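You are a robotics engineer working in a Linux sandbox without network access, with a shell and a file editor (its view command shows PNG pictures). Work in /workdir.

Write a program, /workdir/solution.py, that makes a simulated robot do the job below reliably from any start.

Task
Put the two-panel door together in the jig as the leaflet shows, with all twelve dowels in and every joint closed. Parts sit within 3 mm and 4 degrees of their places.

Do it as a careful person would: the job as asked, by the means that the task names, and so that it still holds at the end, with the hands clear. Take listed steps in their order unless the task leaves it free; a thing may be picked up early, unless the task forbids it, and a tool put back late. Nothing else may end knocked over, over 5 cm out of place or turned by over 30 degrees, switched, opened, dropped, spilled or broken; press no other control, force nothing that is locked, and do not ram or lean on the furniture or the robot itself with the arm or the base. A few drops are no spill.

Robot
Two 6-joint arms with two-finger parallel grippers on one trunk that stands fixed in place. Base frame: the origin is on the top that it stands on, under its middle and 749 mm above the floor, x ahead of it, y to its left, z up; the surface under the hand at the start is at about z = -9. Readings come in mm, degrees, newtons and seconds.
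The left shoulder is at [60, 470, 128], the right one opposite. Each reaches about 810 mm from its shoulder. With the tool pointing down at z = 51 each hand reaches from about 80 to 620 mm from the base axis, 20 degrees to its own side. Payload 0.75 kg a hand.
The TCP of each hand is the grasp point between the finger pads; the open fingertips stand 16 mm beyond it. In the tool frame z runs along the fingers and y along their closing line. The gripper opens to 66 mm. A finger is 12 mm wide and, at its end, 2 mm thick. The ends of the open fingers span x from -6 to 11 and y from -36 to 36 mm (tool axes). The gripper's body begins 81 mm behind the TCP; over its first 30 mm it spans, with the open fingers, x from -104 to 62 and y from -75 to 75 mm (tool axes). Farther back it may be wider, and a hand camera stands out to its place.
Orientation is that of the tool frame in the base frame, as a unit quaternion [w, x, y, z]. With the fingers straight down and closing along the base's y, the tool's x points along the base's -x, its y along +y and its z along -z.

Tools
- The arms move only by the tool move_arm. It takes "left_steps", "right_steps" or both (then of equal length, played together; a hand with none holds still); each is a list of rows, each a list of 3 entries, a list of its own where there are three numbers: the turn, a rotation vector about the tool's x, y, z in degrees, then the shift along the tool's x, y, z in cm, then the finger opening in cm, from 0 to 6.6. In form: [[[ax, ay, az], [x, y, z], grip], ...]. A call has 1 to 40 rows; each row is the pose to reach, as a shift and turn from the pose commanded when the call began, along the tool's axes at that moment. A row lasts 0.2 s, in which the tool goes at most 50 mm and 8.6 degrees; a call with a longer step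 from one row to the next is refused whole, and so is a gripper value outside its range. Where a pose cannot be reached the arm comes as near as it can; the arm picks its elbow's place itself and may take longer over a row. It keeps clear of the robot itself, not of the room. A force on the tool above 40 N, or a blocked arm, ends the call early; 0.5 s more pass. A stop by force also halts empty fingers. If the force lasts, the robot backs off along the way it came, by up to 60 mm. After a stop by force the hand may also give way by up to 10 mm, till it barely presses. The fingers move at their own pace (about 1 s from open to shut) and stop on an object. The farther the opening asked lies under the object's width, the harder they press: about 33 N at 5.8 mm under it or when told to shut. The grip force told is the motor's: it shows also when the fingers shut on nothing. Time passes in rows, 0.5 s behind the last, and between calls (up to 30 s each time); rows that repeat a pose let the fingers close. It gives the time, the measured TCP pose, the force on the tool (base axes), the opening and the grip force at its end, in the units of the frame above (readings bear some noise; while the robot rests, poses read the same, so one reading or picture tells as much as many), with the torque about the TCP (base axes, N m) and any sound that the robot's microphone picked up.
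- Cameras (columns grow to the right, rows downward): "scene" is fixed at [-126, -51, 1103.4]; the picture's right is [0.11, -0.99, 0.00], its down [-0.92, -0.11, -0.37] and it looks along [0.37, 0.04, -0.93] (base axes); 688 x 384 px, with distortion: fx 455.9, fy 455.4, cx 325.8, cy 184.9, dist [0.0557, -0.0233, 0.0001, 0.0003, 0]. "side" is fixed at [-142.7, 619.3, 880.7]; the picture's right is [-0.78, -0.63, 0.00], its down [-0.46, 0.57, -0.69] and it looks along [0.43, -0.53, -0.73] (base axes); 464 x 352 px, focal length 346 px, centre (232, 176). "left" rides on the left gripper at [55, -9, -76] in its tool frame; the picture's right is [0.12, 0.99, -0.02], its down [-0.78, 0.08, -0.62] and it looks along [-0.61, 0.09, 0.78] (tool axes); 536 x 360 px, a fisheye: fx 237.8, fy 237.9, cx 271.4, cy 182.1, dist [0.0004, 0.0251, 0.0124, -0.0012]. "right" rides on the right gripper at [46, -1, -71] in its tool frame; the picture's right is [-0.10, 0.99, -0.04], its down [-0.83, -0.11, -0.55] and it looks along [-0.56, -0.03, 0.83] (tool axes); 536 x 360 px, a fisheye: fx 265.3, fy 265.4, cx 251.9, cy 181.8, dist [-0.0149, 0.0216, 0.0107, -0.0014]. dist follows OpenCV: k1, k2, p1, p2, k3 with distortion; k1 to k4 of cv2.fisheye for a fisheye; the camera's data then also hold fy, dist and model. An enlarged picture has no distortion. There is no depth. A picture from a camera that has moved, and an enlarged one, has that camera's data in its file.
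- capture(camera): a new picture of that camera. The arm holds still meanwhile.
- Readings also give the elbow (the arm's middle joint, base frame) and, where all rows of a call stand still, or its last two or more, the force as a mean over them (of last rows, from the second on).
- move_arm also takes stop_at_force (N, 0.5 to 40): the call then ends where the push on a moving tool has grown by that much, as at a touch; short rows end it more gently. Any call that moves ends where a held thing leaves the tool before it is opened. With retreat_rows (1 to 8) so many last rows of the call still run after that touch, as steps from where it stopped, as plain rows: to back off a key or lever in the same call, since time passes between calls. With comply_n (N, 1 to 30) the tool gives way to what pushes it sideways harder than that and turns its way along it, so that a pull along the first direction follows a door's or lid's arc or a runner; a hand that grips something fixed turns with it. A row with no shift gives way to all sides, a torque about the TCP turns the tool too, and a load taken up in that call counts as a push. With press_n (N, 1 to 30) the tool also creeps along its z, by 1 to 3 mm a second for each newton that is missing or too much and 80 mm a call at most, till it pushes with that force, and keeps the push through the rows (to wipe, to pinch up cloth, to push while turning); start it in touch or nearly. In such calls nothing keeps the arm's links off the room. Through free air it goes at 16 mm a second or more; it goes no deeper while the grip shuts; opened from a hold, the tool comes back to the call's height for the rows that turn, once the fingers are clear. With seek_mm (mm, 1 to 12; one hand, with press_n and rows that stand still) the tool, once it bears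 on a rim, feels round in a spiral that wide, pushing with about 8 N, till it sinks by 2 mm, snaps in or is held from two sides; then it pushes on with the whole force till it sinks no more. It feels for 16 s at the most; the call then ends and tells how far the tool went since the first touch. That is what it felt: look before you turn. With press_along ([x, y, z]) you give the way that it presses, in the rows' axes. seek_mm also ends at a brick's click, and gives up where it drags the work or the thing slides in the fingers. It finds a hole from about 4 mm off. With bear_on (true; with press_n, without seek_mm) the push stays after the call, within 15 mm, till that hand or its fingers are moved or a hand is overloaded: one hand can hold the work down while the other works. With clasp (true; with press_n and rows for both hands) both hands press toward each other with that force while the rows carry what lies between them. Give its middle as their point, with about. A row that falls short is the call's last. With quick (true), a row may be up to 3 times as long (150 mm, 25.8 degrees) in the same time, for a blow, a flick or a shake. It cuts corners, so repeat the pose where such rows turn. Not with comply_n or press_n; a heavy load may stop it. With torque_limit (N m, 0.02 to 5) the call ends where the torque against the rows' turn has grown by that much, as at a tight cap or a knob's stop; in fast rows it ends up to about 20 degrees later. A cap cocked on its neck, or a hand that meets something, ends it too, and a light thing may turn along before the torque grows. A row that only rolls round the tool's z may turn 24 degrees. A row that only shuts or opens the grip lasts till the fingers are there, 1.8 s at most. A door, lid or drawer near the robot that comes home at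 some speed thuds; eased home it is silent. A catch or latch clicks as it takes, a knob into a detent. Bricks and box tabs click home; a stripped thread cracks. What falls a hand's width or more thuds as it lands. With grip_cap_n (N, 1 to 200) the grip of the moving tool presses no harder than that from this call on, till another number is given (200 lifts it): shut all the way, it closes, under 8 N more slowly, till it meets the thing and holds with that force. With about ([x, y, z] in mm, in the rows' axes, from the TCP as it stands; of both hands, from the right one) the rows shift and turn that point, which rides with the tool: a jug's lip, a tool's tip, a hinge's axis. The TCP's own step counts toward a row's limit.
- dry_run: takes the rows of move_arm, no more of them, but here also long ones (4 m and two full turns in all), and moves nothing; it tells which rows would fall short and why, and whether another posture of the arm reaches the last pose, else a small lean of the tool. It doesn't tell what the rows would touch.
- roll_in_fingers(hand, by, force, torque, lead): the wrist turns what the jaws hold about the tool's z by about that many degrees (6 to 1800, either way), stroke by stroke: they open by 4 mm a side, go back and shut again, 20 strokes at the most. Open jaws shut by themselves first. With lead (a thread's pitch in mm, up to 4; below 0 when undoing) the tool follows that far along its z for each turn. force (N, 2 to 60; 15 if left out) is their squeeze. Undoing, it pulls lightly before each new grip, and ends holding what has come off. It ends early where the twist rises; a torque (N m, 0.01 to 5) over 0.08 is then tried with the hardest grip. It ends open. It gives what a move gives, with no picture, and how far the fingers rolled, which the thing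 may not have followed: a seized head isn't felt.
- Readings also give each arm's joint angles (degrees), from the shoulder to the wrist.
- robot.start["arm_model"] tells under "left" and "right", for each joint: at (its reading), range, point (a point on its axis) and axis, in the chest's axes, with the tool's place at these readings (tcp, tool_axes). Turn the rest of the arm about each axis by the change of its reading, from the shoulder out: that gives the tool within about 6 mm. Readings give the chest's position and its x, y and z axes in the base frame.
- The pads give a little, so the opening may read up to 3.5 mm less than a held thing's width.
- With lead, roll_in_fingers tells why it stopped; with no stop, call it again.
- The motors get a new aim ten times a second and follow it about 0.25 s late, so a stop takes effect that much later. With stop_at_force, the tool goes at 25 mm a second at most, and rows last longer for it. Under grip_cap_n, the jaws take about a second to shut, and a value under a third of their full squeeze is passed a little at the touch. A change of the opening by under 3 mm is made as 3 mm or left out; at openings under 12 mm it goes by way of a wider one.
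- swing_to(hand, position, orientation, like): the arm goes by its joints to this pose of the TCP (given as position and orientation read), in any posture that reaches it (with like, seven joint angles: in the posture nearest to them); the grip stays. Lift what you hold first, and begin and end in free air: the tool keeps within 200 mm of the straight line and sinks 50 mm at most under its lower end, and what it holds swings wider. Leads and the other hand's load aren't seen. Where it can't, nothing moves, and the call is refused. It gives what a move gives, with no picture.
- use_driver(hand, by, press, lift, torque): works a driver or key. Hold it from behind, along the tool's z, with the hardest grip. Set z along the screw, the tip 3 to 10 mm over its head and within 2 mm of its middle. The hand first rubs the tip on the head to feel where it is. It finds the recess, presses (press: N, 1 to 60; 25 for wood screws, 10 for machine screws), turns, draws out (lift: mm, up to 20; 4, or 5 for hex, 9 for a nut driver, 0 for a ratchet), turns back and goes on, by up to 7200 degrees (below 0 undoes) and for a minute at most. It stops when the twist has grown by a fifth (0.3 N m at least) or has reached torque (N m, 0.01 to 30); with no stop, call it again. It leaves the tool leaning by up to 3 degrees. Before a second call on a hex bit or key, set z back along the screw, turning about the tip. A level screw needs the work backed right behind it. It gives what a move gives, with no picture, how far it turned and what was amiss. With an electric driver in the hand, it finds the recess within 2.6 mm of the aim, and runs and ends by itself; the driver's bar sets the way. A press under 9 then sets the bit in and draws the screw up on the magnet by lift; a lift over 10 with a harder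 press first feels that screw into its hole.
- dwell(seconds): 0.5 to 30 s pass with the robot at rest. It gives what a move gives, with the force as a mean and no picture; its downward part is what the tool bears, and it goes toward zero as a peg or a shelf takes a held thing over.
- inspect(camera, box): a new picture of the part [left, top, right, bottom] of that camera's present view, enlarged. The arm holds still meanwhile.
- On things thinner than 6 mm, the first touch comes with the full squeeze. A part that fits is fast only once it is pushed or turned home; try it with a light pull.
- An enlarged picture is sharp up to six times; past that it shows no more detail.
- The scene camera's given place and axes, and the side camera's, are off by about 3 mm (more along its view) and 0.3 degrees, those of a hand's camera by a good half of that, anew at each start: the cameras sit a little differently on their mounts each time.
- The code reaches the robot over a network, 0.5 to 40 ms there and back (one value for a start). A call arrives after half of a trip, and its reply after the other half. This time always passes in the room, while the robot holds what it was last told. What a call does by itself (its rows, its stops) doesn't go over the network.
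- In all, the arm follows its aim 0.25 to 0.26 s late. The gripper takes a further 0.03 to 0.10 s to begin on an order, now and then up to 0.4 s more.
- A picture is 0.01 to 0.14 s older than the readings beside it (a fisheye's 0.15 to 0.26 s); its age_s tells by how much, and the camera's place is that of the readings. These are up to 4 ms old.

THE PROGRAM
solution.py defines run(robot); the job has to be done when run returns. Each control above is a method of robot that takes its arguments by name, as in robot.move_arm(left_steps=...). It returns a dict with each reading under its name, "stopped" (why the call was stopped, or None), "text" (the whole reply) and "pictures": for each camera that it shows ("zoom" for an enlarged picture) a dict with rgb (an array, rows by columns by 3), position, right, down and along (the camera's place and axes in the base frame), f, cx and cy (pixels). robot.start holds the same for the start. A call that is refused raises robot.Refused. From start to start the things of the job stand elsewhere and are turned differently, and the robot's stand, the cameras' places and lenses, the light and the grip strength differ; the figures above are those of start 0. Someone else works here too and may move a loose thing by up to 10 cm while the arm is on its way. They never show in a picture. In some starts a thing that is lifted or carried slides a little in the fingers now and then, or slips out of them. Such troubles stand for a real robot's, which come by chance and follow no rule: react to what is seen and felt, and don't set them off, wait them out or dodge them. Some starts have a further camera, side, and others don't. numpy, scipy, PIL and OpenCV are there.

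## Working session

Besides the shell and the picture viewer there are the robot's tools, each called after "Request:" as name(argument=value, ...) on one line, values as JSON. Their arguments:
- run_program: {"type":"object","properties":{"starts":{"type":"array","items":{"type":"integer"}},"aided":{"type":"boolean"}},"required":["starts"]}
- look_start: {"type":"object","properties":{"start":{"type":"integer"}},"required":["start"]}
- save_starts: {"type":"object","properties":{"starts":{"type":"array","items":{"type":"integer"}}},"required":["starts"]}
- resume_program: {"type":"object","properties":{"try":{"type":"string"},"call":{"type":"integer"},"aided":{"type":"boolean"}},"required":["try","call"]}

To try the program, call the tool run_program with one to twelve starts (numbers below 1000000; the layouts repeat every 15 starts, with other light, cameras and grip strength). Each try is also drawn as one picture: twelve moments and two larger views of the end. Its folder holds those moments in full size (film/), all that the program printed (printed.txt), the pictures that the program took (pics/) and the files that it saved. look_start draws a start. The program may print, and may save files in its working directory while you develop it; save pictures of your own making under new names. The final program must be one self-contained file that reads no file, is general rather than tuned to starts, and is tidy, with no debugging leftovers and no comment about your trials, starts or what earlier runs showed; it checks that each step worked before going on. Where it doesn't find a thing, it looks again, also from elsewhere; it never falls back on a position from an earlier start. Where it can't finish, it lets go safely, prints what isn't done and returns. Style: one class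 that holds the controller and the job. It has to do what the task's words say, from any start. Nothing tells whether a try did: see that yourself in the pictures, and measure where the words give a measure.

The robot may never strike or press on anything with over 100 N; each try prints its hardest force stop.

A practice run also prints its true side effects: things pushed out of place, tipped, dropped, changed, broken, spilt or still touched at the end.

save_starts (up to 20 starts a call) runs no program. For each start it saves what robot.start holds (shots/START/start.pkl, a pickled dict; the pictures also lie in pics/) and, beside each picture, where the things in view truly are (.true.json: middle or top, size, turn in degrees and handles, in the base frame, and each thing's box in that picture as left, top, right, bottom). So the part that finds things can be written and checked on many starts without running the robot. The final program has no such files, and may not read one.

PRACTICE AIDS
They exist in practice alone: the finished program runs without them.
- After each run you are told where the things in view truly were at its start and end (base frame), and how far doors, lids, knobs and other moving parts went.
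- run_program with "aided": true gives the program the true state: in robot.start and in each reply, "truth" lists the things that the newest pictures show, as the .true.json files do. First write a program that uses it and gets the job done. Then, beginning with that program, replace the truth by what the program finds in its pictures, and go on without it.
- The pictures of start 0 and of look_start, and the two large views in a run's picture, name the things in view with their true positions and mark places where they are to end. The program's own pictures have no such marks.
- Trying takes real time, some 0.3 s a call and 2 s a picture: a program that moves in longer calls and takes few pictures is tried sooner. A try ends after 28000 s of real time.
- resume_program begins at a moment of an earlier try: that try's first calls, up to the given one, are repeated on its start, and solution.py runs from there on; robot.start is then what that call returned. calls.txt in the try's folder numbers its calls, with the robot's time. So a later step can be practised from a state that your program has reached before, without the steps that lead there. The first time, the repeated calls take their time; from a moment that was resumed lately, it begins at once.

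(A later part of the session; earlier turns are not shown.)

```bash
cd /workdir && cat src/f_job.py
```

```text
# ---------------------------------------------------------------- the job

# Joint angles of the right arm in degrees; the left arm takes their mirror image.
PARKED = (8, -40, 90, 0, 100, 0)
STOCKTAKING = [(84, 0, 121, -40, 54, 120), (56, 42, 49, 6, 106, 144), (50, -16, 114, 41, 51, 69),
               (56, 47, 42, 22, 80, 46), (85, -6, 125, -67, 44, -61), (80, 21, 86, -41, 87, -78),
               (48, 35, 68, 38, 63, -124)]
HOVER = 14.0
ASIDE = 105.0


class DoorBuilder:
    """Drives both arms, keeps track of the parts and builds the door. A step that fails raises RuntimeError."""

    def __init__(self, robot):
        self.robot = robot
        self.rng = np.random.default_rng(1)
        self.arms = [make_arm(name, robot.start) for name in ("left", "right")]
        self.left, self.right = self.arms
        self.overhead = {key: value for key, value in robot.start["pictures"]["scene"].items() if key != "rgb"}
        self.overhead["size"] = np.array(robot.start["pictures"]["scene"]["rgb"].shape[1::-1])
        self.scene = node(camera_pose(self.overhead))
        self.scale, self.shapes = 1.0, kit_shapes(1.0)
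        self.table, self.parts, self.room, self.waists, self.steps = -5.0, [], [], [], []
        self.jig = self.tray = self.door = self.leaflet = None
        self.setbacks = 0
        self.read(robot.start)
        for arm in self.arms:
            self.lose_aim(arm)
        self.furnish(0.0, [(plain_shape((150, 170, 100)), shift(430, -370, 95))])

    # ------------------------------------------------------------ what is where

    def other(self, arm):
        return self.right if arm is self.left else self.left

    def add(self, kind, frame):
        self.parts.append(Rec(kind=kind, T=np.array(frame), holder=None, seat=None, passes=0, doubts=0,
                              missing=False, strayed=False))
        return self.parts[-1]

    def loose(self, *kinds):
        return [part for part in self.parts if part.kind in kinds and not part.seat]

    def chain_of(self, part, tools=None):
        """A part's pose is given in the hand that holds it, in the door once it is placed, else in the base frame."""
        if part.holder:
            return [tools[part.holder.name] if tools else part.holder.tool, part]
        return [self.door, part.seat.sway, part] if part.seat else [part]

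    def where(self, part):
        return chained(self.chain_of(part))

    def mislay(self, part):
        """Counts a part as missing from where it was last known."""
        part.T = self.where(part)
        if part.holder:
            part.holder.held = None
        if part.seat:
            part.seat.part, part.seat.done = None, False
        part.holder, part.seat, part.doubts, part.missing = None, None, 0, True

    def vouch(self, part, fits):
        """Raises if the pictures don't bear a part's pose out; the second time running, it counts as missing."""
        part.doubts = 0 if fits else part.doubts + 1
        if part.doubts > 1:
            self.mislay(part)
        if not fits:
            raise RuntimeError(f"a {part.kind} is not where it was")

    def furnish(self, yaw, extras):
        """Lists what the arms must keep off: the table, the walls, their own feet and the camera's pole."""
        wall = pose(rz(yaw), self.right.shoulder) @ shift(0, -102 - 100 * abs(np.sin(yaw)) - 200, 0)
        self.room = [(plain_shape((900, 900, 50)), shift(300, 0, self.table - 50)),
                     (plain_shape((30, 30, 900)), shift()), (plain_shape((50, 50, 40)), shift()),
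                     (plain_shape((130, 130, 100)), shift(0, 0, 820)),
                     (plain_shape((900, 200, 900)), wall), (plain_shape((900, 200, 900)), shift(300, 860, 0)),
                     (plain_shape((200, 900, 900)), shift(890, 0, 0))] + extras
        self.room += [(plain_shape((150, 102, 14)), shift(12, arm.shoulder[1], 6)) for arm in self.arms]
        self.waists = [(plain_shape((72, 72, 80)), shift(*arm.shoulder[:2], 70)) for arm in self.arms]

    def obstacles(self, arm, skip=(), extra=(), alone=False, wary=False):
        """The boxes that an arm must keep off.

        With alone, the other arm and its load are left out. With wary, it keeps twice as far from door and robot.
        """
        sturdy, frail = list(self.room), self.waists + list(extra)
        for part in self.parts:
            if part.holder is not arm and not (alone and part.holder) and not any(part is other for other in skip):
                (frail if part.seat else sturdy).append((self.shapes[part.kind], self.where(part)))
        if not alone:
            frail += arm_bodies(self.other(arm), self.other(arm).q, self.other(arm).gap)
        return boxed(sturdy, frail) if wary else boxed(sturdy + frail)

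    def load_points(self, part, in_hand):
        return apply(in_hand, skin(self.shapes[part.kind].solids[0], 18))

    def load_of(self, arm):
        return self.load_points(arm.held, arm.held.T) if arm.held else None

    # ------------------------------------------------------------ moving

    def read(self, reply):
        for arm in self.arms:
            arm.read = read_joints(arm, reply)
            arm.gap = reply[arm.name + "_finger_gap"]
            arm.force = np.array(reply.get(arm.name + "_mean force", reply[arm.name + "_ft_force"]))
        self.apply_offsets()

    def apply_offsets(self):
        for arm in self.arms:
            arm.q = arm.read + arm.offsets
            tool = links(arm, arm.q).tool
            if arm.tool is None or np.abs(twist_between(arm.tool.T, tool) / spread(0.12, 0.07)).max() > 1:
                arm.tool = node(tool)

    @staticmethod
    def lose_aim(arm):
        """Guesses the aim of an arm that merely holds its place."""
        arm.aim, arm.wear = arm.read - sag(links(arm, arm.read)), np.inf

    def anchor(self, arm, aim):
        """Gives the arm an aim close by in base coordinates. Rows build on the last aim, so its errors add up."""
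        tool = links(arm.nominal, aim).tool
        like = np.insert(aim * arm.signs / DEG, 2, 0).tolist()
        try:
            self.read(self.robot.swing_to(hand=arm.name, position=tool[:3, 3].tolist(), like=like,
                                          orientation=np.roll(Rotation.from_matrix(tool[:3, :3]).as_quat(), 1).tolist()))
        except self.robot.Refused:
            return
        arm.aim, arm.wear = aim, 0

    def aims(self, arm, path, forces=0.0):
        """What to ask of the soft joints so that they follow a path against weight and friction and exert forces."""
        out, before = [], arm.q
        point, weight = (arm.held.T[:3, 3], WEIGHTS[arm.held.kind]) if arm.held else (FINGERTIP, 0.0)
        for q, after, force in zip(path, list(path[1:]) + [path[-1]], np.zeros((len(path), 3)) + forces):
            chain = links(arm, q)
            droop = sag(chain) - (force + weight * EZ) @ jacobian(chain, apply(chain.tool, point))[:3] / STIFFNESS
            arm.heading = np.clip(arm.heading + (q - before) / (0.06 * DEG), -1, 1)
            out.append(q - arm.offsets - droop + arm.bias + arm.heading * DEAD_BAND + EXTRA_LAG * (after - q) / 0.2)
            before = q
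        return out

    def play(self, arm, aims, **options):
        """Sends joint aims as rows. Gives the reason if the robot stopped them early."""
        rows = [arm.aim]
        for aim in aims:
            step = twist_between(links(arm, rows[-1]).tool, links(arm, aim).tool) / spread(42, 7.8)
            rows += list(np.linspace(rows[-1], aim, int(np.linalg.norm(step.reshape(2, 3), axis=1).max()) + 2)[1:])
        for first in range(1, len(rows), 40):
            batch = rows[first:first + 40]
            twists = [twist_between(links(arm, arm.aim).tool, links(arm, aim).tool) for aim in batch]
            steps = [[(twist[3:] / DEG).tolist(), (twist[:3] / 10).tolist(), arm.grip / 10] for twist in twists]
            reply = self.robot.move_arm(**{arm.name + "_steps": steps}, **options)
            self.read(reply)
            arm.aim, arm.wear = batch[-1], arm.wear + 1
            stopped = reply["stopped"] or ("out of reach" if "out of reach" in reply["text"] else None)
            if stopped:
                self.lose_aim(arm)
            self.check_grips()
            if stopped:
                return stopped
        return None

    @staticmethod
    def is_gripping(arm, grasp):
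        return max(grasp.width - 4, 1.5) < arm.gap < grasp.width + 3

    def check_grips(self):
        for arm in self.arms:
            if arm.held and not self.is_gripping(arm, arm.grasp):
                part = arm.held
                self.mislay(part)
                raise RuntimeError(f"the {part.kind} has slipped out of the {arm.name} hand")

    def follow(self, arm, path, step):
        rows = paced(arm, path, step)
        stopped = self.play(arm, self.aims(arm, rows + rows[-1:]))
        if stopped:
            raise RuntimeError(f"the {arm.name} arm was stopped: {stopped}")

    @staticmethod
    def learn(arm, goal):
        """Averages how far an arm strays from its goals hereabouts; it must stand in free air."""
        arm.bias = arm.bias + max(1 / (arm.samples + 1.5), 0.25) * np.clip(goal - arm.q, -DEG, DEG)
        arm.samples += 1

    def go(self, arm, goal, margins):
        """Takes an arm to these joint angles round all that is known, slowly where room is short. Tells if it could."""
        boxes, load = self.obstacles(arm, wary=True), self.load_of(arm)

        def rooms(q):
            return clearances(arm, q, arm.gap, boxes, load)

        for wanted in margins:
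            path = find_path(arm.q, goal, rooms, self.rng, wanted)
            if path:
                arm.bias, arm.samples = np.zeros(6), 0
                self.follow(arm, path, lambda q: np.clip(0.9 * rooms(q).min(), 10, 26 if arm.held else 36))
                if arm.wear > 40 and rooms(arm.q).min() > 15:
                    self.anchor(arm, arm.aim)
                self.learn(arm, goal)
                return True
        return False

    def make_way(self, arm, q, margin):
        """Parks the other arm if it is idle and within the margin of where this one is going."""
        partner = self.other(arm)
        boxes = boxed(arm_bodies(partner, partner.q, partner.gap))
        if not partner.held and clearance(arm, q, arm.gap, boxes, self.load_of(arm)) < margin:
            self.park(partner)

    def travel(self, arm, goal):
        """Takes an arm to these joint angles; the other arm gives way if it must."""
        if reach_of(arm.q, goal) < 4:
            return
        arm.base = arm.footing
        self.apply_offsets()
        self.make_way(arm, goal, 30)
        if self.go(arm, goal, (20,)):
            return
        self.make_way(arm, goal, np.inf)
        if not self.go(arm, goal, (20, 13)):
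            self.park(arm)
            if not self.go(arm, goal, (20, 13, 8)):
                raise RuntimeError(f"the {arm.name} arm has no free way")

    @staticmethod
    def mirrored(arm, degrees):
        return np.array(degrees) * DEG * arm.signs

    def park(self, arm):
        goal = self.mirrored(arm, PARKED)
        if reach_of(arm.q, goal) > 30 and not self.go(arm, goal, (20, 13, 8)):
            raise RuntimeError(f"the {arm.name} arm has no free way back")

    # ------------------------------------------------------------ looking

    def zoom(self, camera, lens, pixels, least):
        middle = (pixels.min(axis=0) + pixels.max(axis=0)) / 2
        half = np.maximum(pixels.max(axis=0) - middle, least / 2)
        middle = np.clip(middle, 10, lens["size"] - 10)
        box = np.r_[np.maximum(middle - half, 0), np.minimum(middle + half, lens["size"])]
        return self.robot.inspect(camera=camera, box=[int(edge) for edge in box])["pictures"]["zoom"]

    def staged(self, view):
        view.things = [(self.shapes[part.kind], self.chain_of(part, view.tools)) for part in self.parts if not part.missing]
        return view

    def view_of(self, picture, chain, owner=None):
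        screens = []
        for arm in self.arms:
            hand = hand_of(arm, arm.gap)
            screens.append((hand.fingers if arm is owner else hand, [arm.tool]))
            screens += [(shape, [node(frame)]) for shape, frame in arm_bodies(arm, arm.q, arm.gap)[:2]]
        view = make_view(picture, chain, [], screens)
        view.arm, view.tools = owner, {arm.name: arm.tool for arm in self.arms}
        return self.staged(view)

    def overview(self, points):
        """An enlarged picture of these points from the scene camera."""
        local = apply(inv(self.scene.T), points)
        pixels = local[:, :2] / local[:, 2:] * self.overhead["f"] + [self.overhead["cx"], self.overhead["cy"]]
        return self.view_of(self.zoom("scene", self.overhead, pixels, 64), [self.scene])

    def look(self, arm, points, least=150):
        """An enlarged picture of these points from a hand's camera."""
        local = apply(inv(arm.tool.T @ arm.camera), points)
        angles = np.arctan2(np.linalg.norm(local[:, :2], axis=1), local[:, 2])[:, None]
        pixels = unit(local[:, :2]) * angles * arm.lens["f"] + [arm.lens["cx"], arm.lens["cy"]]
        picture = self.zoom(arm.name, arm.lens, pixels, least)
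        lens = inv(links(arm.nominal, arm.read).tool) @ camera_pose(picture)
        mount = twisted(inv(arm.tool.T) @ links(arm, arm.q).tool, arm.mount)
        view = self.view_of(picture, [arm.tool, node(mount @ lens)], arm)
        view.read, view.lens = arm.read, lens
        return view

    def look_ahead(self, arm):
        ahead = [(x, y, 100) for x in (-5, -110) for y in (-95, 95)]
        return self.look(arm, apply(arm.tool.T, arm.camera[:3, 3] + ahead))

    def viewpoint(self, arm, points, ways, ranges, extra=()):
        """The best joint angles from which a free hand sees the points, or None.

        ways lists (direction toward the camera, cost); the hand keeps off the extra bodies.
        """
        middle, options = points.mean(axis=0), []
        for (way, cost), (rank, distance) in itertools.product(ways, enumerate(ranges)):
            level = unit(np.cross(way, EZ))
            for roll in np.arange(8) * np.pi / 4:
                axes = np.c_[np.cross(level, -way), level, -way] @ rz(roll) @ ry(13 * DEG)
                q = joints_for(arm, pose(axes, middle + way * distance - axes @ arm.camera[:3, 3]))
                if q is not None:
                    options.append((cost + 0.4 * rank + strain(q) + reach_of(arm.q, q) / 1500 + self.rng.uniform(0, 0.1), q))
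        partner = arm_bodies(self.other(arm), self.other(arm).q, self.other(arm).gap)
        boxes = self.obstacles(arm, extra=extra, wary=True)
        bodies = [(self.shapes[part.kind], self.where(part)) for part in self.parts]
        bodies = [(shape, [node(frame)]) for shape, frame in bodies + partner]
        best = (np.inf, None)
        for cost, q in sorted(options, key=lambda option: option[0]):
            if cost > best[0]:
                break
            if clearance(arm, q, arm.gap, boxes) > 16:
                cost += 3 * blocked(apply(links(arm, q).tool, arm.camera[:3, 3]), points, bodies).mean()
                best = min(best, (cost, q), key=lambda option: option[0])
        return best[1]

    def visit(self, arm, points, bearing, rise, ranges, extra=(), least=150):
        """Looks at points with a free hand from about this bearing and height angle (degrees)."""
        ways = [(rz((bearing + a) * DEG) @ ry(-np.clip(rise + b, -5, 85) * DEG) @ EX, (a / 40) ** 2 + (b / 25) ** 2)
                for a in range(-45, 46, 15) for b in (-12, 0, 12, 24)]
        q = self.viewpoint(arm, points, ways, ranges, extra)
        if q is None:
            return []
        self.travel(arm, q)
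        return [self.look(arm, points, least)]

    def corners(self, parts, grow=0.0):
        points = np.concatenate([apply(self.where(part), self.shapes[part.kind].solids[0].corners) for part in parts])
        return points + unit(points - points.mean(axis=0)) * grow

    # ------------------------------------------------------------ taking stock

    def area(self, x_from, x_to, y_from, y_to, height=0.0):
        return np.array(list(itertools.product((x_from, x_to), (y_from, y_to), (self.table, self.table + height))))

    def resize(self, scale, views):
        self.scale, self.shapes = scale, kit_shapes(scale)
        for view in views:
            self.staged(view)

    def find_kit(self):
        """Finds jig, parts and leaflet in pictures of the scene camera."""
        wide = self.overview(self.area(110, 640, -500, 560))
        searches = [("jig", 6, (425, 66), (220, 400, -110, 110), np.arange(76, 105, 1.5), 1, 0),
                    ("stock", 15, (180, 64), (130, 400, -480, -220), np.arange(75, 106, 3), 1, 0),
                    ("plank", 14, (384, 40), (80, 520, -170, 170), np.arange(60, 121, 1.5), 2, 1),
                    ("slat", 19, (173, 40), (180, 450, 150, 560), np.arange(-36, 37, 3), 3, 1)]
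        self.parts = []
        for kind, height, size, region, yaws, count, pale in searches:
            slabs = find_slabs(wide, self.table + height, size, region, yaws * DEG, count, pale)
            if len(slabs) < count:
                raise RuntimeError("not all of the kit can be seen")
            for _, x, y, yaw in slabs:
                lying = rz(yaw + (kind == "slat") * np.pi / 2) @ rx(np.pi / 2)
                self.add(kind, pose(lying, (x, y, self.table + height - 5.5)) if pale else pose(rz(yaw), (x, y, self.table)))
        self.jig, self.tray = self.parts[:2]
        views = [self.overview(self.corners(self.loose(*kinds), 20)) for kinds in (("jig", "plank"), ("slat",))]
        views.append(self.overview(self.area(self.tray.T[0, 3] - 50, 540, *self.tray.T[1, 3] + [-120, 120], 190)))
        trials, guesses = [], [part.T for part in self.parts]
        for scale in np.arange(0.9, 1.07, 0.01):
            self.resize(scale, views)
            for part, guess in zip(self.parts, guesses):
                part.T = guess
                search(views, part, twist_grid(resting_spread(guess, 8, 0, 0, 2), 2.0, 1 * DEG), 2)
            result = fit(views, [(part, resting_spread(part.T, 3, 0, 0, 1)) for part in self.parts], (3, 2))
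            trials.append((support(result.traces)[0], scale, [part.T for part in self.parts]))
        _, scale, frames = max(trials, key=lambda trial: trial[0])
        for part, frame in zip(self.parts, frames):
            part.T = frame
        self.resize(scale, views)
        self.find_panels(views[2])
        leaflet = find_leaflet(wide, self.table)
        if leaflet is None:
            raise RuntimeError("the leaflet cannot be seen")
        foot, yaw, width = leaflet
        self.leaflet = (plain_shape((100, max(width, 450) / 2 + 15, 170)), pose(rz(yaw) @ ry(18 * DEG), foot) @ shift(85, 0, 150))
        self.furnish(np.arctan2(-self.jig.T[0, 0], self.jig.T[1, 0]), [self.leaflet])
        return views

    def find_panels(self, view):
        axes = self.jig.T[:3, :3]
        guess = pose(axes, (self.tray.T[0, 3] + 165, self.tray.T[1, 3], self.table + 100 * self.scale))
        rack = self.add("rack", guess @ shift(z=-100 * self.scale))
        best = (-1.0, None, None)
        for spacing, lean in itertools.product(range(56, 73, 4), (-2 * DEG, 2 * DEG)):
            pair = [node(pose(rx(lean), (0, side * spacing / 2, 100 * self.scale))) for side in (-1, 1)]
            view.things = [(self.shapes["panel"], [rack, link]) for link in pair]
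            rack.T = guess @ shift(z=-100 * self.scale)
            search([view], rack, twist_grid(spread([60, 75, 0], 0), 3.0, 1), 3)
            search([view], rack, twist_grid(spread([8, 8, 0], 0), 1.0, 1), 2)
            result = fit([view], [(link, spread([2, 3, 1], [2, 0.2, 0.5])) for link in pair], (4, 3, 2))
            best = max(best, (support(result.traces)[0], rack.T, pair), key=lambda trial: trial[0])
        rack.T = best[1]
        for link in best[2]:
            self.add("panel", rack.T @ link.T)
        self.staged(view)

    def take_stock(self):
        """Finds the kit, then looks at it with both hands to learn how far their joint readings are off."""
        for arm in self.arms:
            raised = joints_for(arm, shift(z=40) @ arm.tool.T, 0.3)
            self.anchor(arm, arm.q if raised is None else raised)
        for arm in self.arms:
            self.park(arm)
        overviews = self.find_kit()
        views = []
        for arm in self.arms:
            for degrees in STOCKTAKING:
                q = self.mirrored(arm, degrees)
                if clearance(arm, q, arm.gap, self.obstacles(arm)) > 20:
                    self.travel(arm, q)
                    views.append(self.look_ahead(arm))
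            self.park(arm)
        for view in views:
            link = node(np.eye(4))
            view.chain.append(link)
            search([view], link, twist_grid(spread(0, [10, 10, 8]), 1, np.array([0.85, 0.85, 2]) * DEG), 4)
            search([view], link, twist_grid(spread(10, [3, 3, 1.5]), [10, 10, 5], np.array([0.75, 0.75, 1.5]) * DEG), 2.5)
            view.support = support(fit([view], [(link, spread(20, 5))], (5, 3, 2)).traces)[0]
            view.chain[0].T = chained(view.chain) @ inv(view.chain[1].T)
            view.chain.pop()
        self.calibrate(views, overviews, (6, 4, 3), [view for view in views if view.support > 0.55])
        self.calibrate(views, overviews, (6, 4, 3, 2))
        slats = self.corners(self.loose("slat"), 10)
        views += self.visit(self.left, slats, 100, 45, (230, 280))
        views += self.visit(self.left, slats, -100, 45, (230, 280))
        views += self.visit(self.right, self.corners([self.tray], 20), 120, 55, (220, 270))
        views += self.visit(self.right, self.corners(self.loose("panel"), 15), 120, 40, (300, 350))
        for reaches in ((8, 5, 3, 2), (3, 2)):
            self.calibrate(views, overviews, reaches)
        self.table = self.jig.T[2, 3]
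        self.furnish(np.arctan2(-self.jig.T[0, 0], self.jig.T[1, 0]), [self.leaflet])
        self.sort_out(views + overviews)
        self.door = node(self.jig.T @ shift(z=JIG_FLOOR * self.scale))
        return views, overviews

    def grooves(self, views, part):
        found = [groove_evidence(views, part, self.shapes[part.kind], side) for side in (-1, 1)]
        return [np.clip(mark - 0.2, -0.2, 0.2) * min(weight / 60, 1) for mark, weight in found]

    def face_groove(self, views, part):
        back, front = self.grooves(views, part)
        part.T = part.T @ pose(ry(np.pi * (back > front)))

    def sort_out(self, views):
        """Tells by their grooves which way round stiles and rails lie and which rail is the twin; lists the dowels."""
        twin = max(self.loose("slat"), key=lambda part: min(self.grooves(views, part)))
        for part in self.loose("plank", "slat"):
            self.face_groove(views, part)
            part.kind = "stile" if part.kind == "plank" else "twin" if part is twin else "rail"
        self.tray.kind = "tray"
        for seat in dowel_seats(self.scale):
            self.add("dowel", self.tray.T @ shift(*seat))
        for part in self.parts:
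            part.home = part.T

    def calibrate(self, views, overviews, reaches, trusted=None):
        """Fits joint offsets, camera mounts, the kit's size and all its places to the pictures at once."""
        sizes = np.r_[np.array([0.7, 0.7, 0.7, 2.5, 2.5, 2.5]) * DEG, spread(1.7, 0.17), spread(1.7, 0.35)]
        chains = [links(view.arm, view.read + view.arm.offsets) for view in views]
        free = [(view.chain[0], spread(0.25, 0.06), chain.tool) for view, chain in zip(views, chains)]
        free.append((self.scene, spread([4, 4, 8], 0.35), camera_pose(self.overhead)))
        for part in self.parts:
            if part.kind in ("jig", "stock", "rack"):
                free.append((part, resting_spread(part.T, 12, 8, 0.01, 2), levelled(part.T)))
            else:
                free.append((part, resting_spread(part.T, 12, 8, 2, 2)))
        shared = np.zeros((len(free), 6, 37))
        for rows, view, chain in zip(shared, views, chains):
            rates = np.kron(np.eye(2), chain.tool[:3, :3].T) @ jacobian(chain, chain.tool[:3, 3])
            first = 18 * (view.arm is self.right)
            rows[:, first:first + 18] = np.c_[rates, np.eye(6), carried(inv(chain.tool) @ view.arm.base)] * sizes
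        for rows, view in zip(shared, views + overviews[:1]):
            rows[:3, 36] = -0.015 * view.chain[0].T[:3, :3].T @ chained(view.chain)[:3, 3]
        result = fit((trusted or views) + overviews, free, reaches, shared=shared.reshape(-1, 37))
        for arm, errors in zip(self.arms, result.sources[:36].reshape(2, 18) * sizes):
            arm.offsets, arm.mount = arm.offsets + errors[:6], arm.mount + errors[6:12]
            arm.base = arm.footing = twisted(arm.base, errors[12:])
        growth = 1 + 0.015 * result.sources[36]
        for link in self.parts + [self.scene]:
            link.T = pose(link.T[:3, :3], link.T[:3, 3] * growth)
        for view in views:
            view.chain[0].T = links(view.arm, view.read + view.arm.offsets).tool
            view.chain[1].T = twisted(np.eye(4), view.arm.mount) @ view.lens
        self.resize(self.scale * growth, views + overviews)
        self.apply_offsets()
        return result
```

```bash
cd /workdir && cat src/h_work.py
```

```text
    # ------------------------------------------------------------ fine moves

    @staticmethod
    def joints(arm, tool):
        q = joints_for(arm, tool, 7 * DEG)
        if q is None:
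            raise RuntimeError(f"the {arm.name} hand cannot reach its aim")
        return q

    def glide(self, arm, tool, step=12):
        """Moves the tool along a straight line, as far as the arm reaches."""
        twist = twist_between(arm.tool.T, tool)
        shares = np.linspace(0, 1, int(np.linalg.norm(twist[:3]) / 10) + 2)[1:]
        path = [arm.q] + [joints_for(arm, twisted(arm.tool.T, twist * share), 7 * DEG) for share in shares]
        path = list(itertools.takewhile(lambda q: q is not None, path))
        if len(path) <= len(shares) / 2 + 0.5:
            raise RuntimeError(f"the {arm.name} hand cannot reach its aim")
        self.follow(arm, path, lambda q: step)

    def approach(self, arm, tool, step=12):
        self.glide(arm, tool, step)
        self.learn(arm, self.joints(arm, tool))

    def nudge(self, arm, tool, tolerance):
        """Corrects the resting arm till its pads are within the tolerance of their aim."""
        goal, extra = self.joints(arm, tool), np.zeros(6)
        for attempt in range(8):
            if np.linalg.norm((apply(arm.tool.T, PAD) - apply(tool, PAD)) * [1, 1, 0.6]) < tolerance * (1 + 0.15 * attempt):
                return
            extra = np.clip(extra + 0.3 * (goal - arm.q), -0.5 * DEG, 0.5 * DEG)
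            self.play(arm, self.aims(arm, [goal]) + extra)

    def stir(self, arm, tool, heights, radius=0.0, push=0.0, wring=(0, 0, 0)):
        """Takes the tool through these heights over a pose while it circles, or turns to and fro once by wring.

        Gives how far from that pose the held part, or else the fingertips, end up.
        """
        point = arm.held.T[:3, 3] if arm.held else FINGERTIP
        centre, rows = apply(tool, point), []
        for row, height in enumerate(heights, 1):
            moved = shift(*rz(1.1 * row) @ EX * radius * (row < len(heights)) + centre + height * EZ)
            swing = np.multiply(wring, np.sin(2 * np.pi * row / len(heights)))
            poses = [moved @ pose(turn(swing * share)) @ shift(*-centre) @ tool for share in (1, 0.6, 0.3, 0)]
            rows.append(self.joints(arm, next((p for p in poses if joints_for(arm, p, 4 * DEG) is not None), poses[-1])))
        arm.overloaded = self.play(arm, self.aims(arm, rows, -push * EZ))
        self.note("stir", arm, apply(arm.tool.T, point) - centre, push)
        return apply(arm.tool.T, point) - centre

    def rehearse(self, arm, tool, height):
        """Comes down to a little over a pose, as it will come down on it, to learn how the arm strays."""
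        now = (apply(arm.tool.T, PAD) - apply(tool, PAD))[2]
        self.stir(arm, tool, np.r_[np.linspace(now, height + 2.5, 4)[1:], np.linspace(height + 2, height, 6)], 0.5)
        self.learn(arm, self.joints(arm, shift(z=height) @ tool))

    def strokes(self, arm, tool, most, enough, wring=(0, 0, 0), way=-1):
        """Moves the tool down (or up) to a pose with as much force as it takes; yields after each stroke.

        It also ends where the tool has come to a stand close to that pose.
        """
        lefts, force, steer = [(tool[2, 3] - arm.tool.T[2, 3]) * way], 2.0, np.zeros(3)
        while lefts[-1] > enough and force <= most:
            heights = way * (min(lefts[-1] + 1, 3.5) * np.r_[0.5, np.ones(11 if np.any(wring) else 1)] - lefts[-1])
            offset = self.stir(arm, shift(*steer) @ tool, heights, 0, -way * force, wring) + steer
            lefts.append(-way * offset[2])
            at_stop = len(lefts) > 5 and lefts[-3] - lefts[-1] < 0.25 and lefts[-1] < min(lefts[2] - 1, 3.2)
            if arm.overloaded or at_stop or abs(arm.force[2]) > 34 or np.hypot(*offset[:2]) > 5:
                return
            force += min(1.5 + force / 4, 4.5, (38 - abs(arm.force[2])) / 2.5) * (lefts[-2] - lefts[-1] < 1.5)
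            steer = np.clip(steer - 0.5 * offset * [1, 1, 0], -6, 6)
            yield

    def drive(self, arm, tool, most, enough=0.5, **manner):
        """Makes strokes till they end. Gives the way that is left."""
        list(self.strokes(arm, tool, most, enough, **manner))
        return abs(tool[2, 3] - arm.tool.T[2, 3])

    @staticmethod
    def wring(arm):
        """The twist, with a little rocking, that frees a pinched dowel in a tight hole."""
        axes = arm.tool.T[:3, :3]
        return (axes[2, 2] ** 2 * 18 * EZ + 1.5 * np.cross(EZ, axes[:, 1])) * DEG

    def set_grip(self, arm, gap):
        if gap != arm.grip:
            arm.grip = gap
            self.play(arm, [arm.aim] * 2)

    # ------------------------------------------------------------ measuring

    def around(self, middle, half):
        return middle + (np.array(list(itertools.product((-1, 1), repeat=3))) * half) @ self.jig.T[:3, :3].T

    def measure(self, views, free, reaches, only=None, seek=0.0):
        """Fits parts to the views, and with them the door's lean and the small errors that the arms have just here."""
        tools = [view.chain[0] for view in views] + [arm.tool for arm in self.arms if arm.held]
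        free = list({id(tool): (tool, spread(0.7, 0.12), tool.T) for tool in tools}.values()) + list(free)
        if self.steps[0].done:
            free.append((self.door, spread([0.6, 0.2, 0.2], [0.5, 0.03, 0.06]), self.jig.T @ shift(z=JIG_FLOOR * self.scale)))
        for view in views if seek else []:
            slips = twist_grid(spread([seek, seek, 0], 0), 0.5, 1) @ carried(view.chain[1].T).T
            search([self.staged(view)], view.chain[0], slips, 3, only)
        fit([self.staged(view) for view in views], free, reaches, only)
        for arm in self.arms:
            arm.base = arm.tool.T @ inv(links(arm, arm.q).tool) @ arm.base

    def settle(self, views, part, doubt, twists, others=(), guesses=()):
        """Fits the scene and then a part, each from several beginnings. Tells if the part was found so."""
        rest = [other for other in self.parts if other is not part]
        nodes = [view.chain[0] for view in views] + [arm.tool for arm in self.arms] + [self.door, part]
        nodes += [entry[0] for entry in others]
        views = [self.staged(view) for view in views]
        before, start, results = [link.T for link in nodes], part.T, []
        for lean, seek in ((1.2, 1.5), (0, 4), (1.2, 0)):
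            restore(nodes, before)
            search(views, self.door, twist_grid(spread(0, [lean * self.steps[0].done, 0, 0]), 1, 0.06 * DEG), 6, rest)
            self.measure(views, others, (6, 4, 2) if lean and seek else (10, 8, 4, 2), rest, seek)
            trials = []
            for guess, candidates in [(start, twists[:1]), (start, twists)] + [(guess, twists) for guess in guesses]:
                part.T = guess
                search(views, part, candidates, 4, [part])
                fit(views, [(part, doubt)], (12, 6, 3), [part])
                trials.append((agreement(views, part) - 0.04 * (len(candidates) > 1), part.T))
            part.T = max(trials, key=lambda trial: trial[0])[1]
            self.measure(views, [(part, doubt)] + list(others), (4, 2))
            merit = (agreement(views, part) + 2 * np.mean([agreement([view], credit=0.5) for view in views])) / 3
            results.append((merit, [link.T for link in nodes], [arm.base for arm in self.arms]))
            if merit > 0.93:
                break
        _, frames, (self.left.base, self.right.base) = max(results, key=lambda result: result[0])
        restore(nodes, frames)
        self.note("settled", views, part, start, results)
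        found = agreement(views, part) > 0.62
        part.T = part.T if found else start
        return found

    def settle_in_hand(self, views, part, others=()):
        """Fits a held part, which may have slid between the pads or pivoted about them."""
        to_part = carried(inv(part.T) @ shift(*PAD))
        step, angle = (0.5, 1.5 * DEG) if part.kind == "dowel" else (1.0, 0.4 * DEG)
        twists = twist_grid(spread([9 * step, 0, 9 * step], [0, 12, 0]), step, angle)
        swung = [pose(ry(swing * DEG), PAD) @ shift(*-PAD) @ part.T for swing in range(-88, 89, 22) if self.setbacks]
        if not self.settle(views, part, to_part * spread([2, 0.4, 2], [1, 3, 1]), twists @ to_part.T, others, swung):
            raise RuntimeError(f"the {part.kind} has shifted in the fingers")

    def own_view(self, arm, part):
        if part.kind == "dowel":
            return self.look(arm, self.around(self.where(part)[:3, 3] - 8 * EZ, [20, 20, 28]), 110)
        return self.look_ahead(arm)

    def watch(self, arm, points, before, lengthwise, slant=22, extra=()):
        """Looks at points with a free hand at about this slant, across the earlier lines of sight and a direction."""
        middle, ways = points.mean(axis=0), []
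        sights = [unit(chained(view.chain)[:3, 3] - middle) for view in before]
        for bearing, rise in itertools.product(range(0, 360, 15), (slant - 10, slant + 3, slant + 18)):
            way = rz(bearing * DEG) @ ry(-rise * DEG) @ EX
            alike = max([0.0] + [abs(way @ sight) for sight in sights])
            ways.append((way, ((rise - slant) / 30) ** 2 + 3 * alike ** 4 + 1.5 * (way @ lengthwise) ** 8))
        nearest = 1.25 * np.linalg.norm(points - middle, axis=1).max()
        q = self.viewpoint(arm, points, ways, [far for far in (150, 220, 300, 400) if far > min(nearest, 350)], extra)
        if q is None:
            return []
        self.set_grip(arm, WIDE_OPEN)
        try:
            self.travel(arm, q)
        except RuntimeError as trouble:
            print(f"One look is left out: {trouble}.")
            return []
        return [self.look(arm, points, 90)]

    # ------------------------------------------------------------ taking and passing parts

    def close_on(self, arm, part, grasp):
        """Shuts the fingers that stand round a part and counts it as held."""
        frame = self.where(part)
        self.nudge(arm, frame @ grasp.T, 0.8 if part.kind == "dowel" else 1.2)
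        self.set_grip(arm, 0.0)
        if not self.is_gripping(arm, grasp):
            raise RuntimeError(f"the {part.kind} is not in the fingers")
        self.adopt(arm, part, self.where(part))
        arm.grasp = grasp

    def adopt(self, arm, part, frame):
        """Counts a part as held; the pads have centred and squared it."""
        in_hand = inv(arm.tool.T) @ frame
        across = in_hand[1, :3] * [1, 1, 0] if part.kind == "dowel" else np.round(in_hand[1, :3])
        in_hand = pose(turn(np.cross(in_hand[:3, :3] @ unit(across), EY))) @ in_hand
        in_hand[1, 3] = 0
        if part.holder:
            part.holder.held = None
        part.T, part.holder, arm.held = in_hand, arm, part

    def take(self, arm, part, grasp):
        """Comes down on a part, with a last look at it, and shuts the fingers."""
        self.set_grip(arm, opened(grasp.width))
        self.make_way(arm, self.joints(arm, self.where(part) @ grasp.T), 40)
        self.travel(arm, self.joints(arm, shift(z=grasp.rise) @ self.where(part) @ grasp.T))
        twists = twist_grid(resting_spread(part.T, 5, 0, 0, 0), 0.5, 1)
        self.vouch(part, self.settle([self.own_view(arm, part)], part, resting_spread(part.T, 2, 0.7, 1.5, 1), twists))
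        self.approach(arm, shift(z=grasp.rise - 20) @ self.where(part) @ grasp.T)
        self.glide(arm, self.where(part) @ grasp.T, 6)
        self.close_on(arm, part, grasp)

    def pick(self, arm, part, grasp):
        self.take(arm, part, grasp)
        start = arm.tool.T
        if part.kind == "dowel":
            self.glide(arm, shift(z=8) @ start, 4)
            if arm.tool.T[2, 3] < start[2, 3] + 4 and self.drive(arm, shift(z=16) @ start, 20, 1, wring=self.wring(arm), way=1) > 5:
                raise RuntimeError("the dowel does not come out")
        self.glide(arm, shift(z=STANDOFF) @ start, 8)

    def withdraw(self, arm, part):
        """Opens the fingers and draws them off a part, back or up as there is room."""
        self.set_grip(arm, opened(arm.grasp.width))
        boxes, start = self.obstacles(arm, skip=[part]), arm.tool.T
        up, back = EZ * arm.grasp.rise, -start[:3, 2] * arm.grasp.back
        ways = [back] if part.holder else [back, up + 0.3 * back] if part.seat and part.kind != "dowel" else [0.7 * up]

        def room(way):
            path = [joints_for(arm, shift(*way * share) @ start, 7 * DEG) for share in (0.5, 1)]
            return min(-99 if q is None else min(clearance(arm, q, arm.gap, boxes), 5) for q in path)

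        self.glide(arm, shift(*max(ways, key=room)) @ start, 9)

    def install(self, part, seat):
        """Counts a loose part as standing in a seat. A rail takes the dowels in its top along."""
        part.seat, seat.part = seat, part
        if seat.kind in ("rail", "twin") and self.is_covered(seat):
            seat.sway.T = inv(self.door.T) @ part.T @ inv(seat.T)
        part.T = inv(self.door.T @ seat.sway.T) @ part.T

    def let_go(self, arm, seat=None):
        """Leaves the held part where it is, without strain in the arm."""
        part = arm.held
        self.play(arm, self.aims(arm, [arm.q]))
        part.T, part.holder, arm.held = self.where(part), None, None
        if seat:
            self.install(part, seat)
        self.withdraw(arm, part)

    def set_aside(self, part):
        """Lays a stile down so far from the jig that a hand can take it even when the door stands."""
        lying = inv(self.jig.T) @ part.T
        flat = max((rx(np.pi / 2) @ twin[:3, :3] for twin in HALF_TURNS), key=lambda axes: np.sum(axes * lying[:3, :3]))
        goal = self.jig.T @ pose(flat, (np.clip(lying[0, 3], -50, 50), np.copysign(ASIDE, lying[1, 3]), 9 * self.scale))
        hold = self.hold_for(part, goal)
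        self.take(hold.arm, part, hold.grasp)
        self.glide(hold.arm, shift(z=8) @ hold.arm.tool.T, 5)
        self.glide(hold.arm, shift(z=8) @ goal @ inv(part.T), 6)
        self.drive(hold.arm, goal @ inv(part.T), 2)
        self.let_go(hold.arm)
        part.home = goal

    def hand_over(self, part, take, frame):
        giver, taker = part.holder, self.other(part.holder)
        part.passes += 1
        self.park(taker)
        self.travel(giver, self.joints(giver, frame @ inv(part.T)))
        self.set_grip(taker, opened(take.width))
        self.travel(taker, self.joints(taker, self.where(part) @ take.T @ shift(z=-take.back)))
        self.settle_in_hand([self.own_view(arm, part) for arm in self.arms], part)
        self.approach(taker, self.where(part) @ take.T @ shift(z=14 - take.back))
        self.glide(taker, self.where(part) @ take.T, 8)
        self.close_on(taker, part, take)
        self.withdraw(giver, part)

    # ------------------------------------------------------------ fitting parts

    def mates(self, seat):
        """The filled seats that a seat's part will touch, but for the bottom stile."""
        return [other for other in self.steps[1:] if other.part and other is not seat
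                and (np.abs(other.T - seat.T)[:3, 3] < (HALVES[seat.kind] + HALVES[other.kind]) * self.scale + 1).all()]

    def is_covered(self, seat):
        """Whether later parts have been set on a seat's part."""
        return any(other.part and other.number > seat.number for other in (self.mates(seat) if seat.number else self.steps))

    def play_round(self, seat):
        """How far the finished parts round a seat may lean and shift in their joints, for a fit."""
        near = {id(other): other for mate in self.mates(seat) for other in [mate] + self.mates(mate) if other is not seat}
        free = []
        for other in near.values():
            foot = carried(shift(other.T[0, 3], 0, 2 * STILE[2] * self.scale))
            if other.kind == "dowel":
                free.append((other.part, spread([0.15, 0.15, 1], [1.5, 1.5, 0]), other.T))
            else:
                free.append((other.sway, foot * spread([1.2 if other.kind == "panel" else 0.25, 0.25, 0.3], 0.6), np.eye(4)))
        return free

    def mouth(self, seat, height):
        """A seat's pose for a part that is still this high: it follows the tops of its mates as they lean."""
        level = seat.T[2, 3] - HALVES[seat.kind][2] * self.scale + seat.depth
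        mates = [mate for mate in self.mates(seat) if mate.kind == "dowel" or seat.kind != "stile"]
        if not mates:
            return seat.T
        spots = np.array([((seat if seat.kind == "dowel" else mate).T[0, 3], 0, level) for mate in mates])
        moves = np.array([apply(mate.sway.T @ mate.part.T @ inv(mate.T), spot) for mate, spot in zip(mates, spots)]) - spots
        moves *= np.clip(height / seat.depth, 0, 1) if seat.T[2, 3] < 150 else 1
        levers = spots[:, 0] - seat.T[0, 3]
        yaw = levers @ moves[:, 1] / (levers @ levers + 100)
        return pose(rz(yaw) @ seat.T[:3, :3], seat.T[:3, 3] + moves.mean(axis=0))

    def over(self, seat, part, height):
        """The tool's pose when it holds its part at this height over a seat."""
        return shift(z=height) @ self.door.T @ self.mouth(seat, height) @ inv(part.T)

    def joint_views(self, seat, arm, height, extra=()):
        """Pictures, from two sides, of the foot of a part at this height over its seat and of what it goes onto."""
        half = HALVES[seat.kind] * self.scale
        foot = seat.T[:3, 3] + EZ * (height - half[2])
        spots = [self.around(apply(self.door.T, foot), [half[0] + 15, 10, 25])] * 2
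        if seat.kind == "stile":
            places = (0.9, -0.9) if seat is self.steps[0] else (0.9, 0.9, 0, -0.9, -0.9)
            spots = [self.around(apply(self.door.T, foot + EX * x * half[0]), [40, 10, 30]) for x in places]
            spots.sort(key=lambda spot: abs(spot[0, 1] - np.copysign(500, self.other(arm).tool.T[1, 3])))
        views = [self.own_view(arm, seat.part or arm.held)]
        for spot in spots:
            views += self.watch(self.other(arm), spot, views[-1:], self.jig.T[:3, 0], extra=extra)
        return views

    def feet(self, part, seat):
        """The two ends of the edge of a part that goes in first, in the part's frame."""
        return np.array([(-1, 0, -seat.T[2, 2]), (1, 0, -seat.T[2, 2])]) * HALVES[part.kind] * self.scale

    def is_started(self, part, seat):
        """Whether a part stands over a seat and has both feet below the rim."""
        feet, frame = self.feet(part, seat), inv(self.door.T) @ self.where(part)
        errors = apply(frame, feet) - apply(seat.T, feet)
        self.note("feet", errors[:, 2] - seat.depth)
        square = (frame * seat.T)[:3, 2 * (part.kind == "dowel"):3].sum(axis=0).min() > 0.93
        return square and errors[:, 2].max() < seat.depth - 1.4 and np.hypot(*errors.mean(axis=0)[:2]) < 5

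    def feel_in(self, part, seat, radius):
        """Feels for the way in with a held part. Gives how deep the hand has sunk."""
        arm, rim = part.holder, self.over(seat, part, seat.depth)
        self.approach(arm, shift(z=7) @ rim, 4)
        self.rehearse(arm, rim, 4)
        height = self.stir(arm, rim, np.r_[3, 2, np.linspace(1.3, -2.5, 12), -3.5, -4.5], radius)[2]
        for push in (1, 1) if part.kind == "panel" else (1, 3, 6):
            if -3.5 < height < 0.4 - 0.25 * push:
                height = self.stir(arm, rim, np.full(7, -5.0), 1.0, push)[2]
        return -height

    def put(self, part, seat):
        """Lines a held part up over its seat, starts it into its joint and pushes it in."""
        arm = part.holder
        part.T = part.T @ inv(self.set_down(arm, self.grasp_of(part), seat, self.obstacles(arm, alone=True))[1])
        self.travel(arm, self.joints(arm, self.over(seat, part, seat.depth + HOVER)))
        path = arm_bodies(arm, self.joints(arm, self.over(seat, part, 0)), arm.gap)
        for attempt in range(8):
            views = self.joint_views(seat, arm, seat.depth + 6, path)
            self.settle_in_hand(views, part, self.play_round(seat))
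            self.check_mates(views, seat)
            if self.is_started(part, seat):
                return self.push_in(part, seat)
            depth = self.feel_in(part, seat, 0.5 + 0.15 * attempt)
            if depth < 1:
                depth = self.feel_in(part, seat, 0.9 + 0.15 * attempt)
            if depth < 1:
                self.glide(arm, self.over(seat, part, seat.depth + 5), 5)
            elif depth > 3.5 and part.kind == "dowel":
                return self.push_in(part, seat)
        raise RuntimeError(f"the {part.kind} does not go in")

    def check_mates(self, views, seat):
        for mate in self.mates(seat):
            self.note("mate", agreement(views, mate.part, 4))
            self.vouch(mate.part, agreement(views, mate.part, 4) > 0.5)

    def push_in(self, part, seat):
        """Pushes a started part as far as the fingers can and lets go."""
        arm, home = part.holder, self.over(seat, part, 0)
        if part.kind == "panel":
            self.glide(arm, self.over(seat, part, 8), 6)
        elif part.seat and part.kind != "dowel":
            self.glide(arm, home, 3)
        if part.kind == "dowel":
            lowest = (apply(home, FINGERTIP) - apply(self.door.T, seat.T[:3, 3]))[2] - 5.5 * abs(home[2, 0])
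            short = max(3.5 + seat.depth - DOWEL[2] * self.scale - lowest, 1.0)
            self.drive(arm, shift(z=short - 1) @ home, 13, 1.0, wring=self.wring(arm))
        else:
            self.drive(arm, home, 10, 1.0)
        self.let_go(arm, seat)

    def tamping_pose(self, arms, point, part):
        """The arm and tool pose that best set the shut fingertips on a point of a part from above."""
        options = []
        for arm in arms:
            boxes = self.obstacles(arm, skip=[part], alone=True)
            for tilt in np.array([0, 10, -10, 20, -20, 30, -30, 40, -40]) * DEG:
                tip = FINGERTIP - EX * 4.5 * np.sign(tilt)
                tools = [pose(rz(yaw) @ DOWN @ ry(tilt), point) @ shift(*-tip) for yaw in np.arange(12) * np.pi / 6]
                cost, index = self.cheapest(arm, tools, 0, 25, boxes)
                cost += 2 * abs(tilt) + np.linalg.norm(arm.tool.T[:3, 3] - point) / 1500
                options.append(Rec(cost=cost, arm=arm, tool=tools[index], tip=tip))
        if all(option.cost == np.inf for option in options):
            raise RuntimeError(f"no hand can press on the {part.kind}")
        return min(options, key=lambda option: option.cost)

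    def crowns(self, seat):
        """The spots on a placed part's top on which to press, in the part's frame."""
        places = (0.75, -0.75) if seat.kind == "stile" else (0,)
        return np.array([(x, 0, seat.T[2, 2]) for x in places]) * HALVES[seat.kind] * self.scale

    def tamp(self, seat, most, enough):
        """Presses a placed part down with shut fingers; a stile takes a hand at each end."""
        spots = self.crowns(seat)
        points, goals = apply(self.where(seat.part), spots), apply(self.jig.T @ shift(z=JIG_FLOOR * self.scale) @ seat.T, spots)
        choices = [self.arms] if len(spots) == 1 else [[arm] for arm in self.arms]
        presses = [self.tamping_pose(arms, point, seat.part) for arms, point in zip(choices, points)]
        for press in presses:
            self.set_grip(press.arm, 0.0)
            self.make_way(press.arm, self.joints(press.arm, press.tool), 30)
            self.travel(press.arm, self.joints(press.arm, shift(z=20) @ press.tool))
            self.measure([self.own_view(press.arm, seat.part)], [], (10, 8, 4, 2), seek=3)
        for press in presses:
            for height in (7, 4):
                self.rehearse(press.arm, press.tool, height)
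            self.stir(press.arm, press.tool, [3, 2, 1, 0, -1, -2])
        list(itertools.zip_longest(*[self.strokes(press.arm, shift(*goal - point - EZ) @ press.tool, most, enough)
                                     for press, point, goal in zip(presses, points, goals)]))
        seat.pressed = True
        for share in (0.3, 0.0)[-len(presses):]:
            for press in presses:
                self.play(press.arm, self.aims(press.arm, [press.arm.q], -most * share * EZ))
        for press in presses:
            self.glide(press.arm, shift(z=25) @ press.arm.tool.T)

    def standing(self, seat):
        """Looks at a placed part from two sides. Gives how high its top stands over its place, and how far aside."""
        part = seat.part
        arm = min(self.arms, key=lambda arm: np.linalg.norm(arm.tool.T[:3, 3] - self.where(part)[:3, 3]))
        views = self.joint_views(seat, arm, seat.depth + 6)
        to_part = carried(inv(seat.T) @ shift(*seat.T[:3, 3] - 12 * EZ))
        guesses = [shift(z=height) @ seat.T for height in np.arange(0, min(seat.depth, 20), 4)]
        if part.kind == "dowel":
            twists, doubt = twist_grid(spread([0, 0, 2], [12, 12, 0]), 0.5, 1.5 * DEG), spread([0.5, 0.5, 2], [3, 3, 0])
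        else:
            twists, doubt = twist_grid(spread([1.4, 2.8, 2.1], [0, 2.4, 0]), 0.7, 0.2 * DEG), spread([1, 1, 2], 1)
        self.vouch(part, self.settle(views, part, doubt, twists @ to_part.T, self.play_round(seat), guesses))
        frame = part.T if part.kind == "dowel" else seat.sway.T @ part.T
        errors = apply(frame, self.crowns(seat)) - apply(seat.T, self.crowns(seat))
        self.note("standing", errors)
        self.check_mates(views, seat)
        return errors[:, 2].max(), np.abs(errors[:, :2]).max()

    def press_home(self, seat):
        """Looks how far a placed part is in and, if need be, presses it on."""
        before, (seat.height, aside) = seat.height, self.standing(seat)
        shallow = seat.kind == "dowel" and seat.depth - seat.height < (10 if before - seat.height > 1.5 else 5.5)
        if shallow or (seat.kind in ("rail", "twin") and aside > 5):
            hold = self.hold_for(seat.part, shift(z=5) @ self.door.T @ seat.T)
            self.take(hold.arm, seat.part, hold.grasp)
            self.push_in(seat.part, seat)
        elif seat.height > (3 if self.is_covered(seat) else 1.7 if seat.kind == "dowel" else 0.8):
            self.tamp(seat, 34, 0.8)
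        elif seat is self.steps[-1] and not seat.pressed:
            self.tamp(seat, 19, -3)
        else:
            seat.done = True

    def off_jig(self, part):
        return abs(apply(inv(self.jig.T), part.T[:3, 3])[1])

    def advance(self, seat):
        """Makes the next move toward filling a seat. A part that has strayed is used first, as it may be in the way."""
        if seat.part:
            return self.press_home(seat)
        held = [arm.held for arm in self.arms if arm.held]
        stiles = sorted(self.loose("stile"), key=self.off_jig)
        for part in held or sorted(stiles if seat.kind == "stile" else self.loose(seat.kind), key=lambda part: not part.strayed):
            plan = self.plan(part, seat)
            cramped = [stile for stile in stiles if stile is not part and self.off_jig(stile) < ASIDE - 8]
            if plan and held:
                return self.hand_over(part, plan.take, plan.frame) if plan.take else self.put(part, seat)
            if plan and cramped and seat.kind in ("stile", "twin") and not part.strayed:
                return self.set_aside(cramped[0])
            if plan:
                return self.pick(plan.start.arm, part, plan.start.grasp)
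            if part.kind == "stile" and not held:
                return self.set_aside(part)
        raise RuntimeError(f"no grasp gets the {seat.kind} to its place")
```

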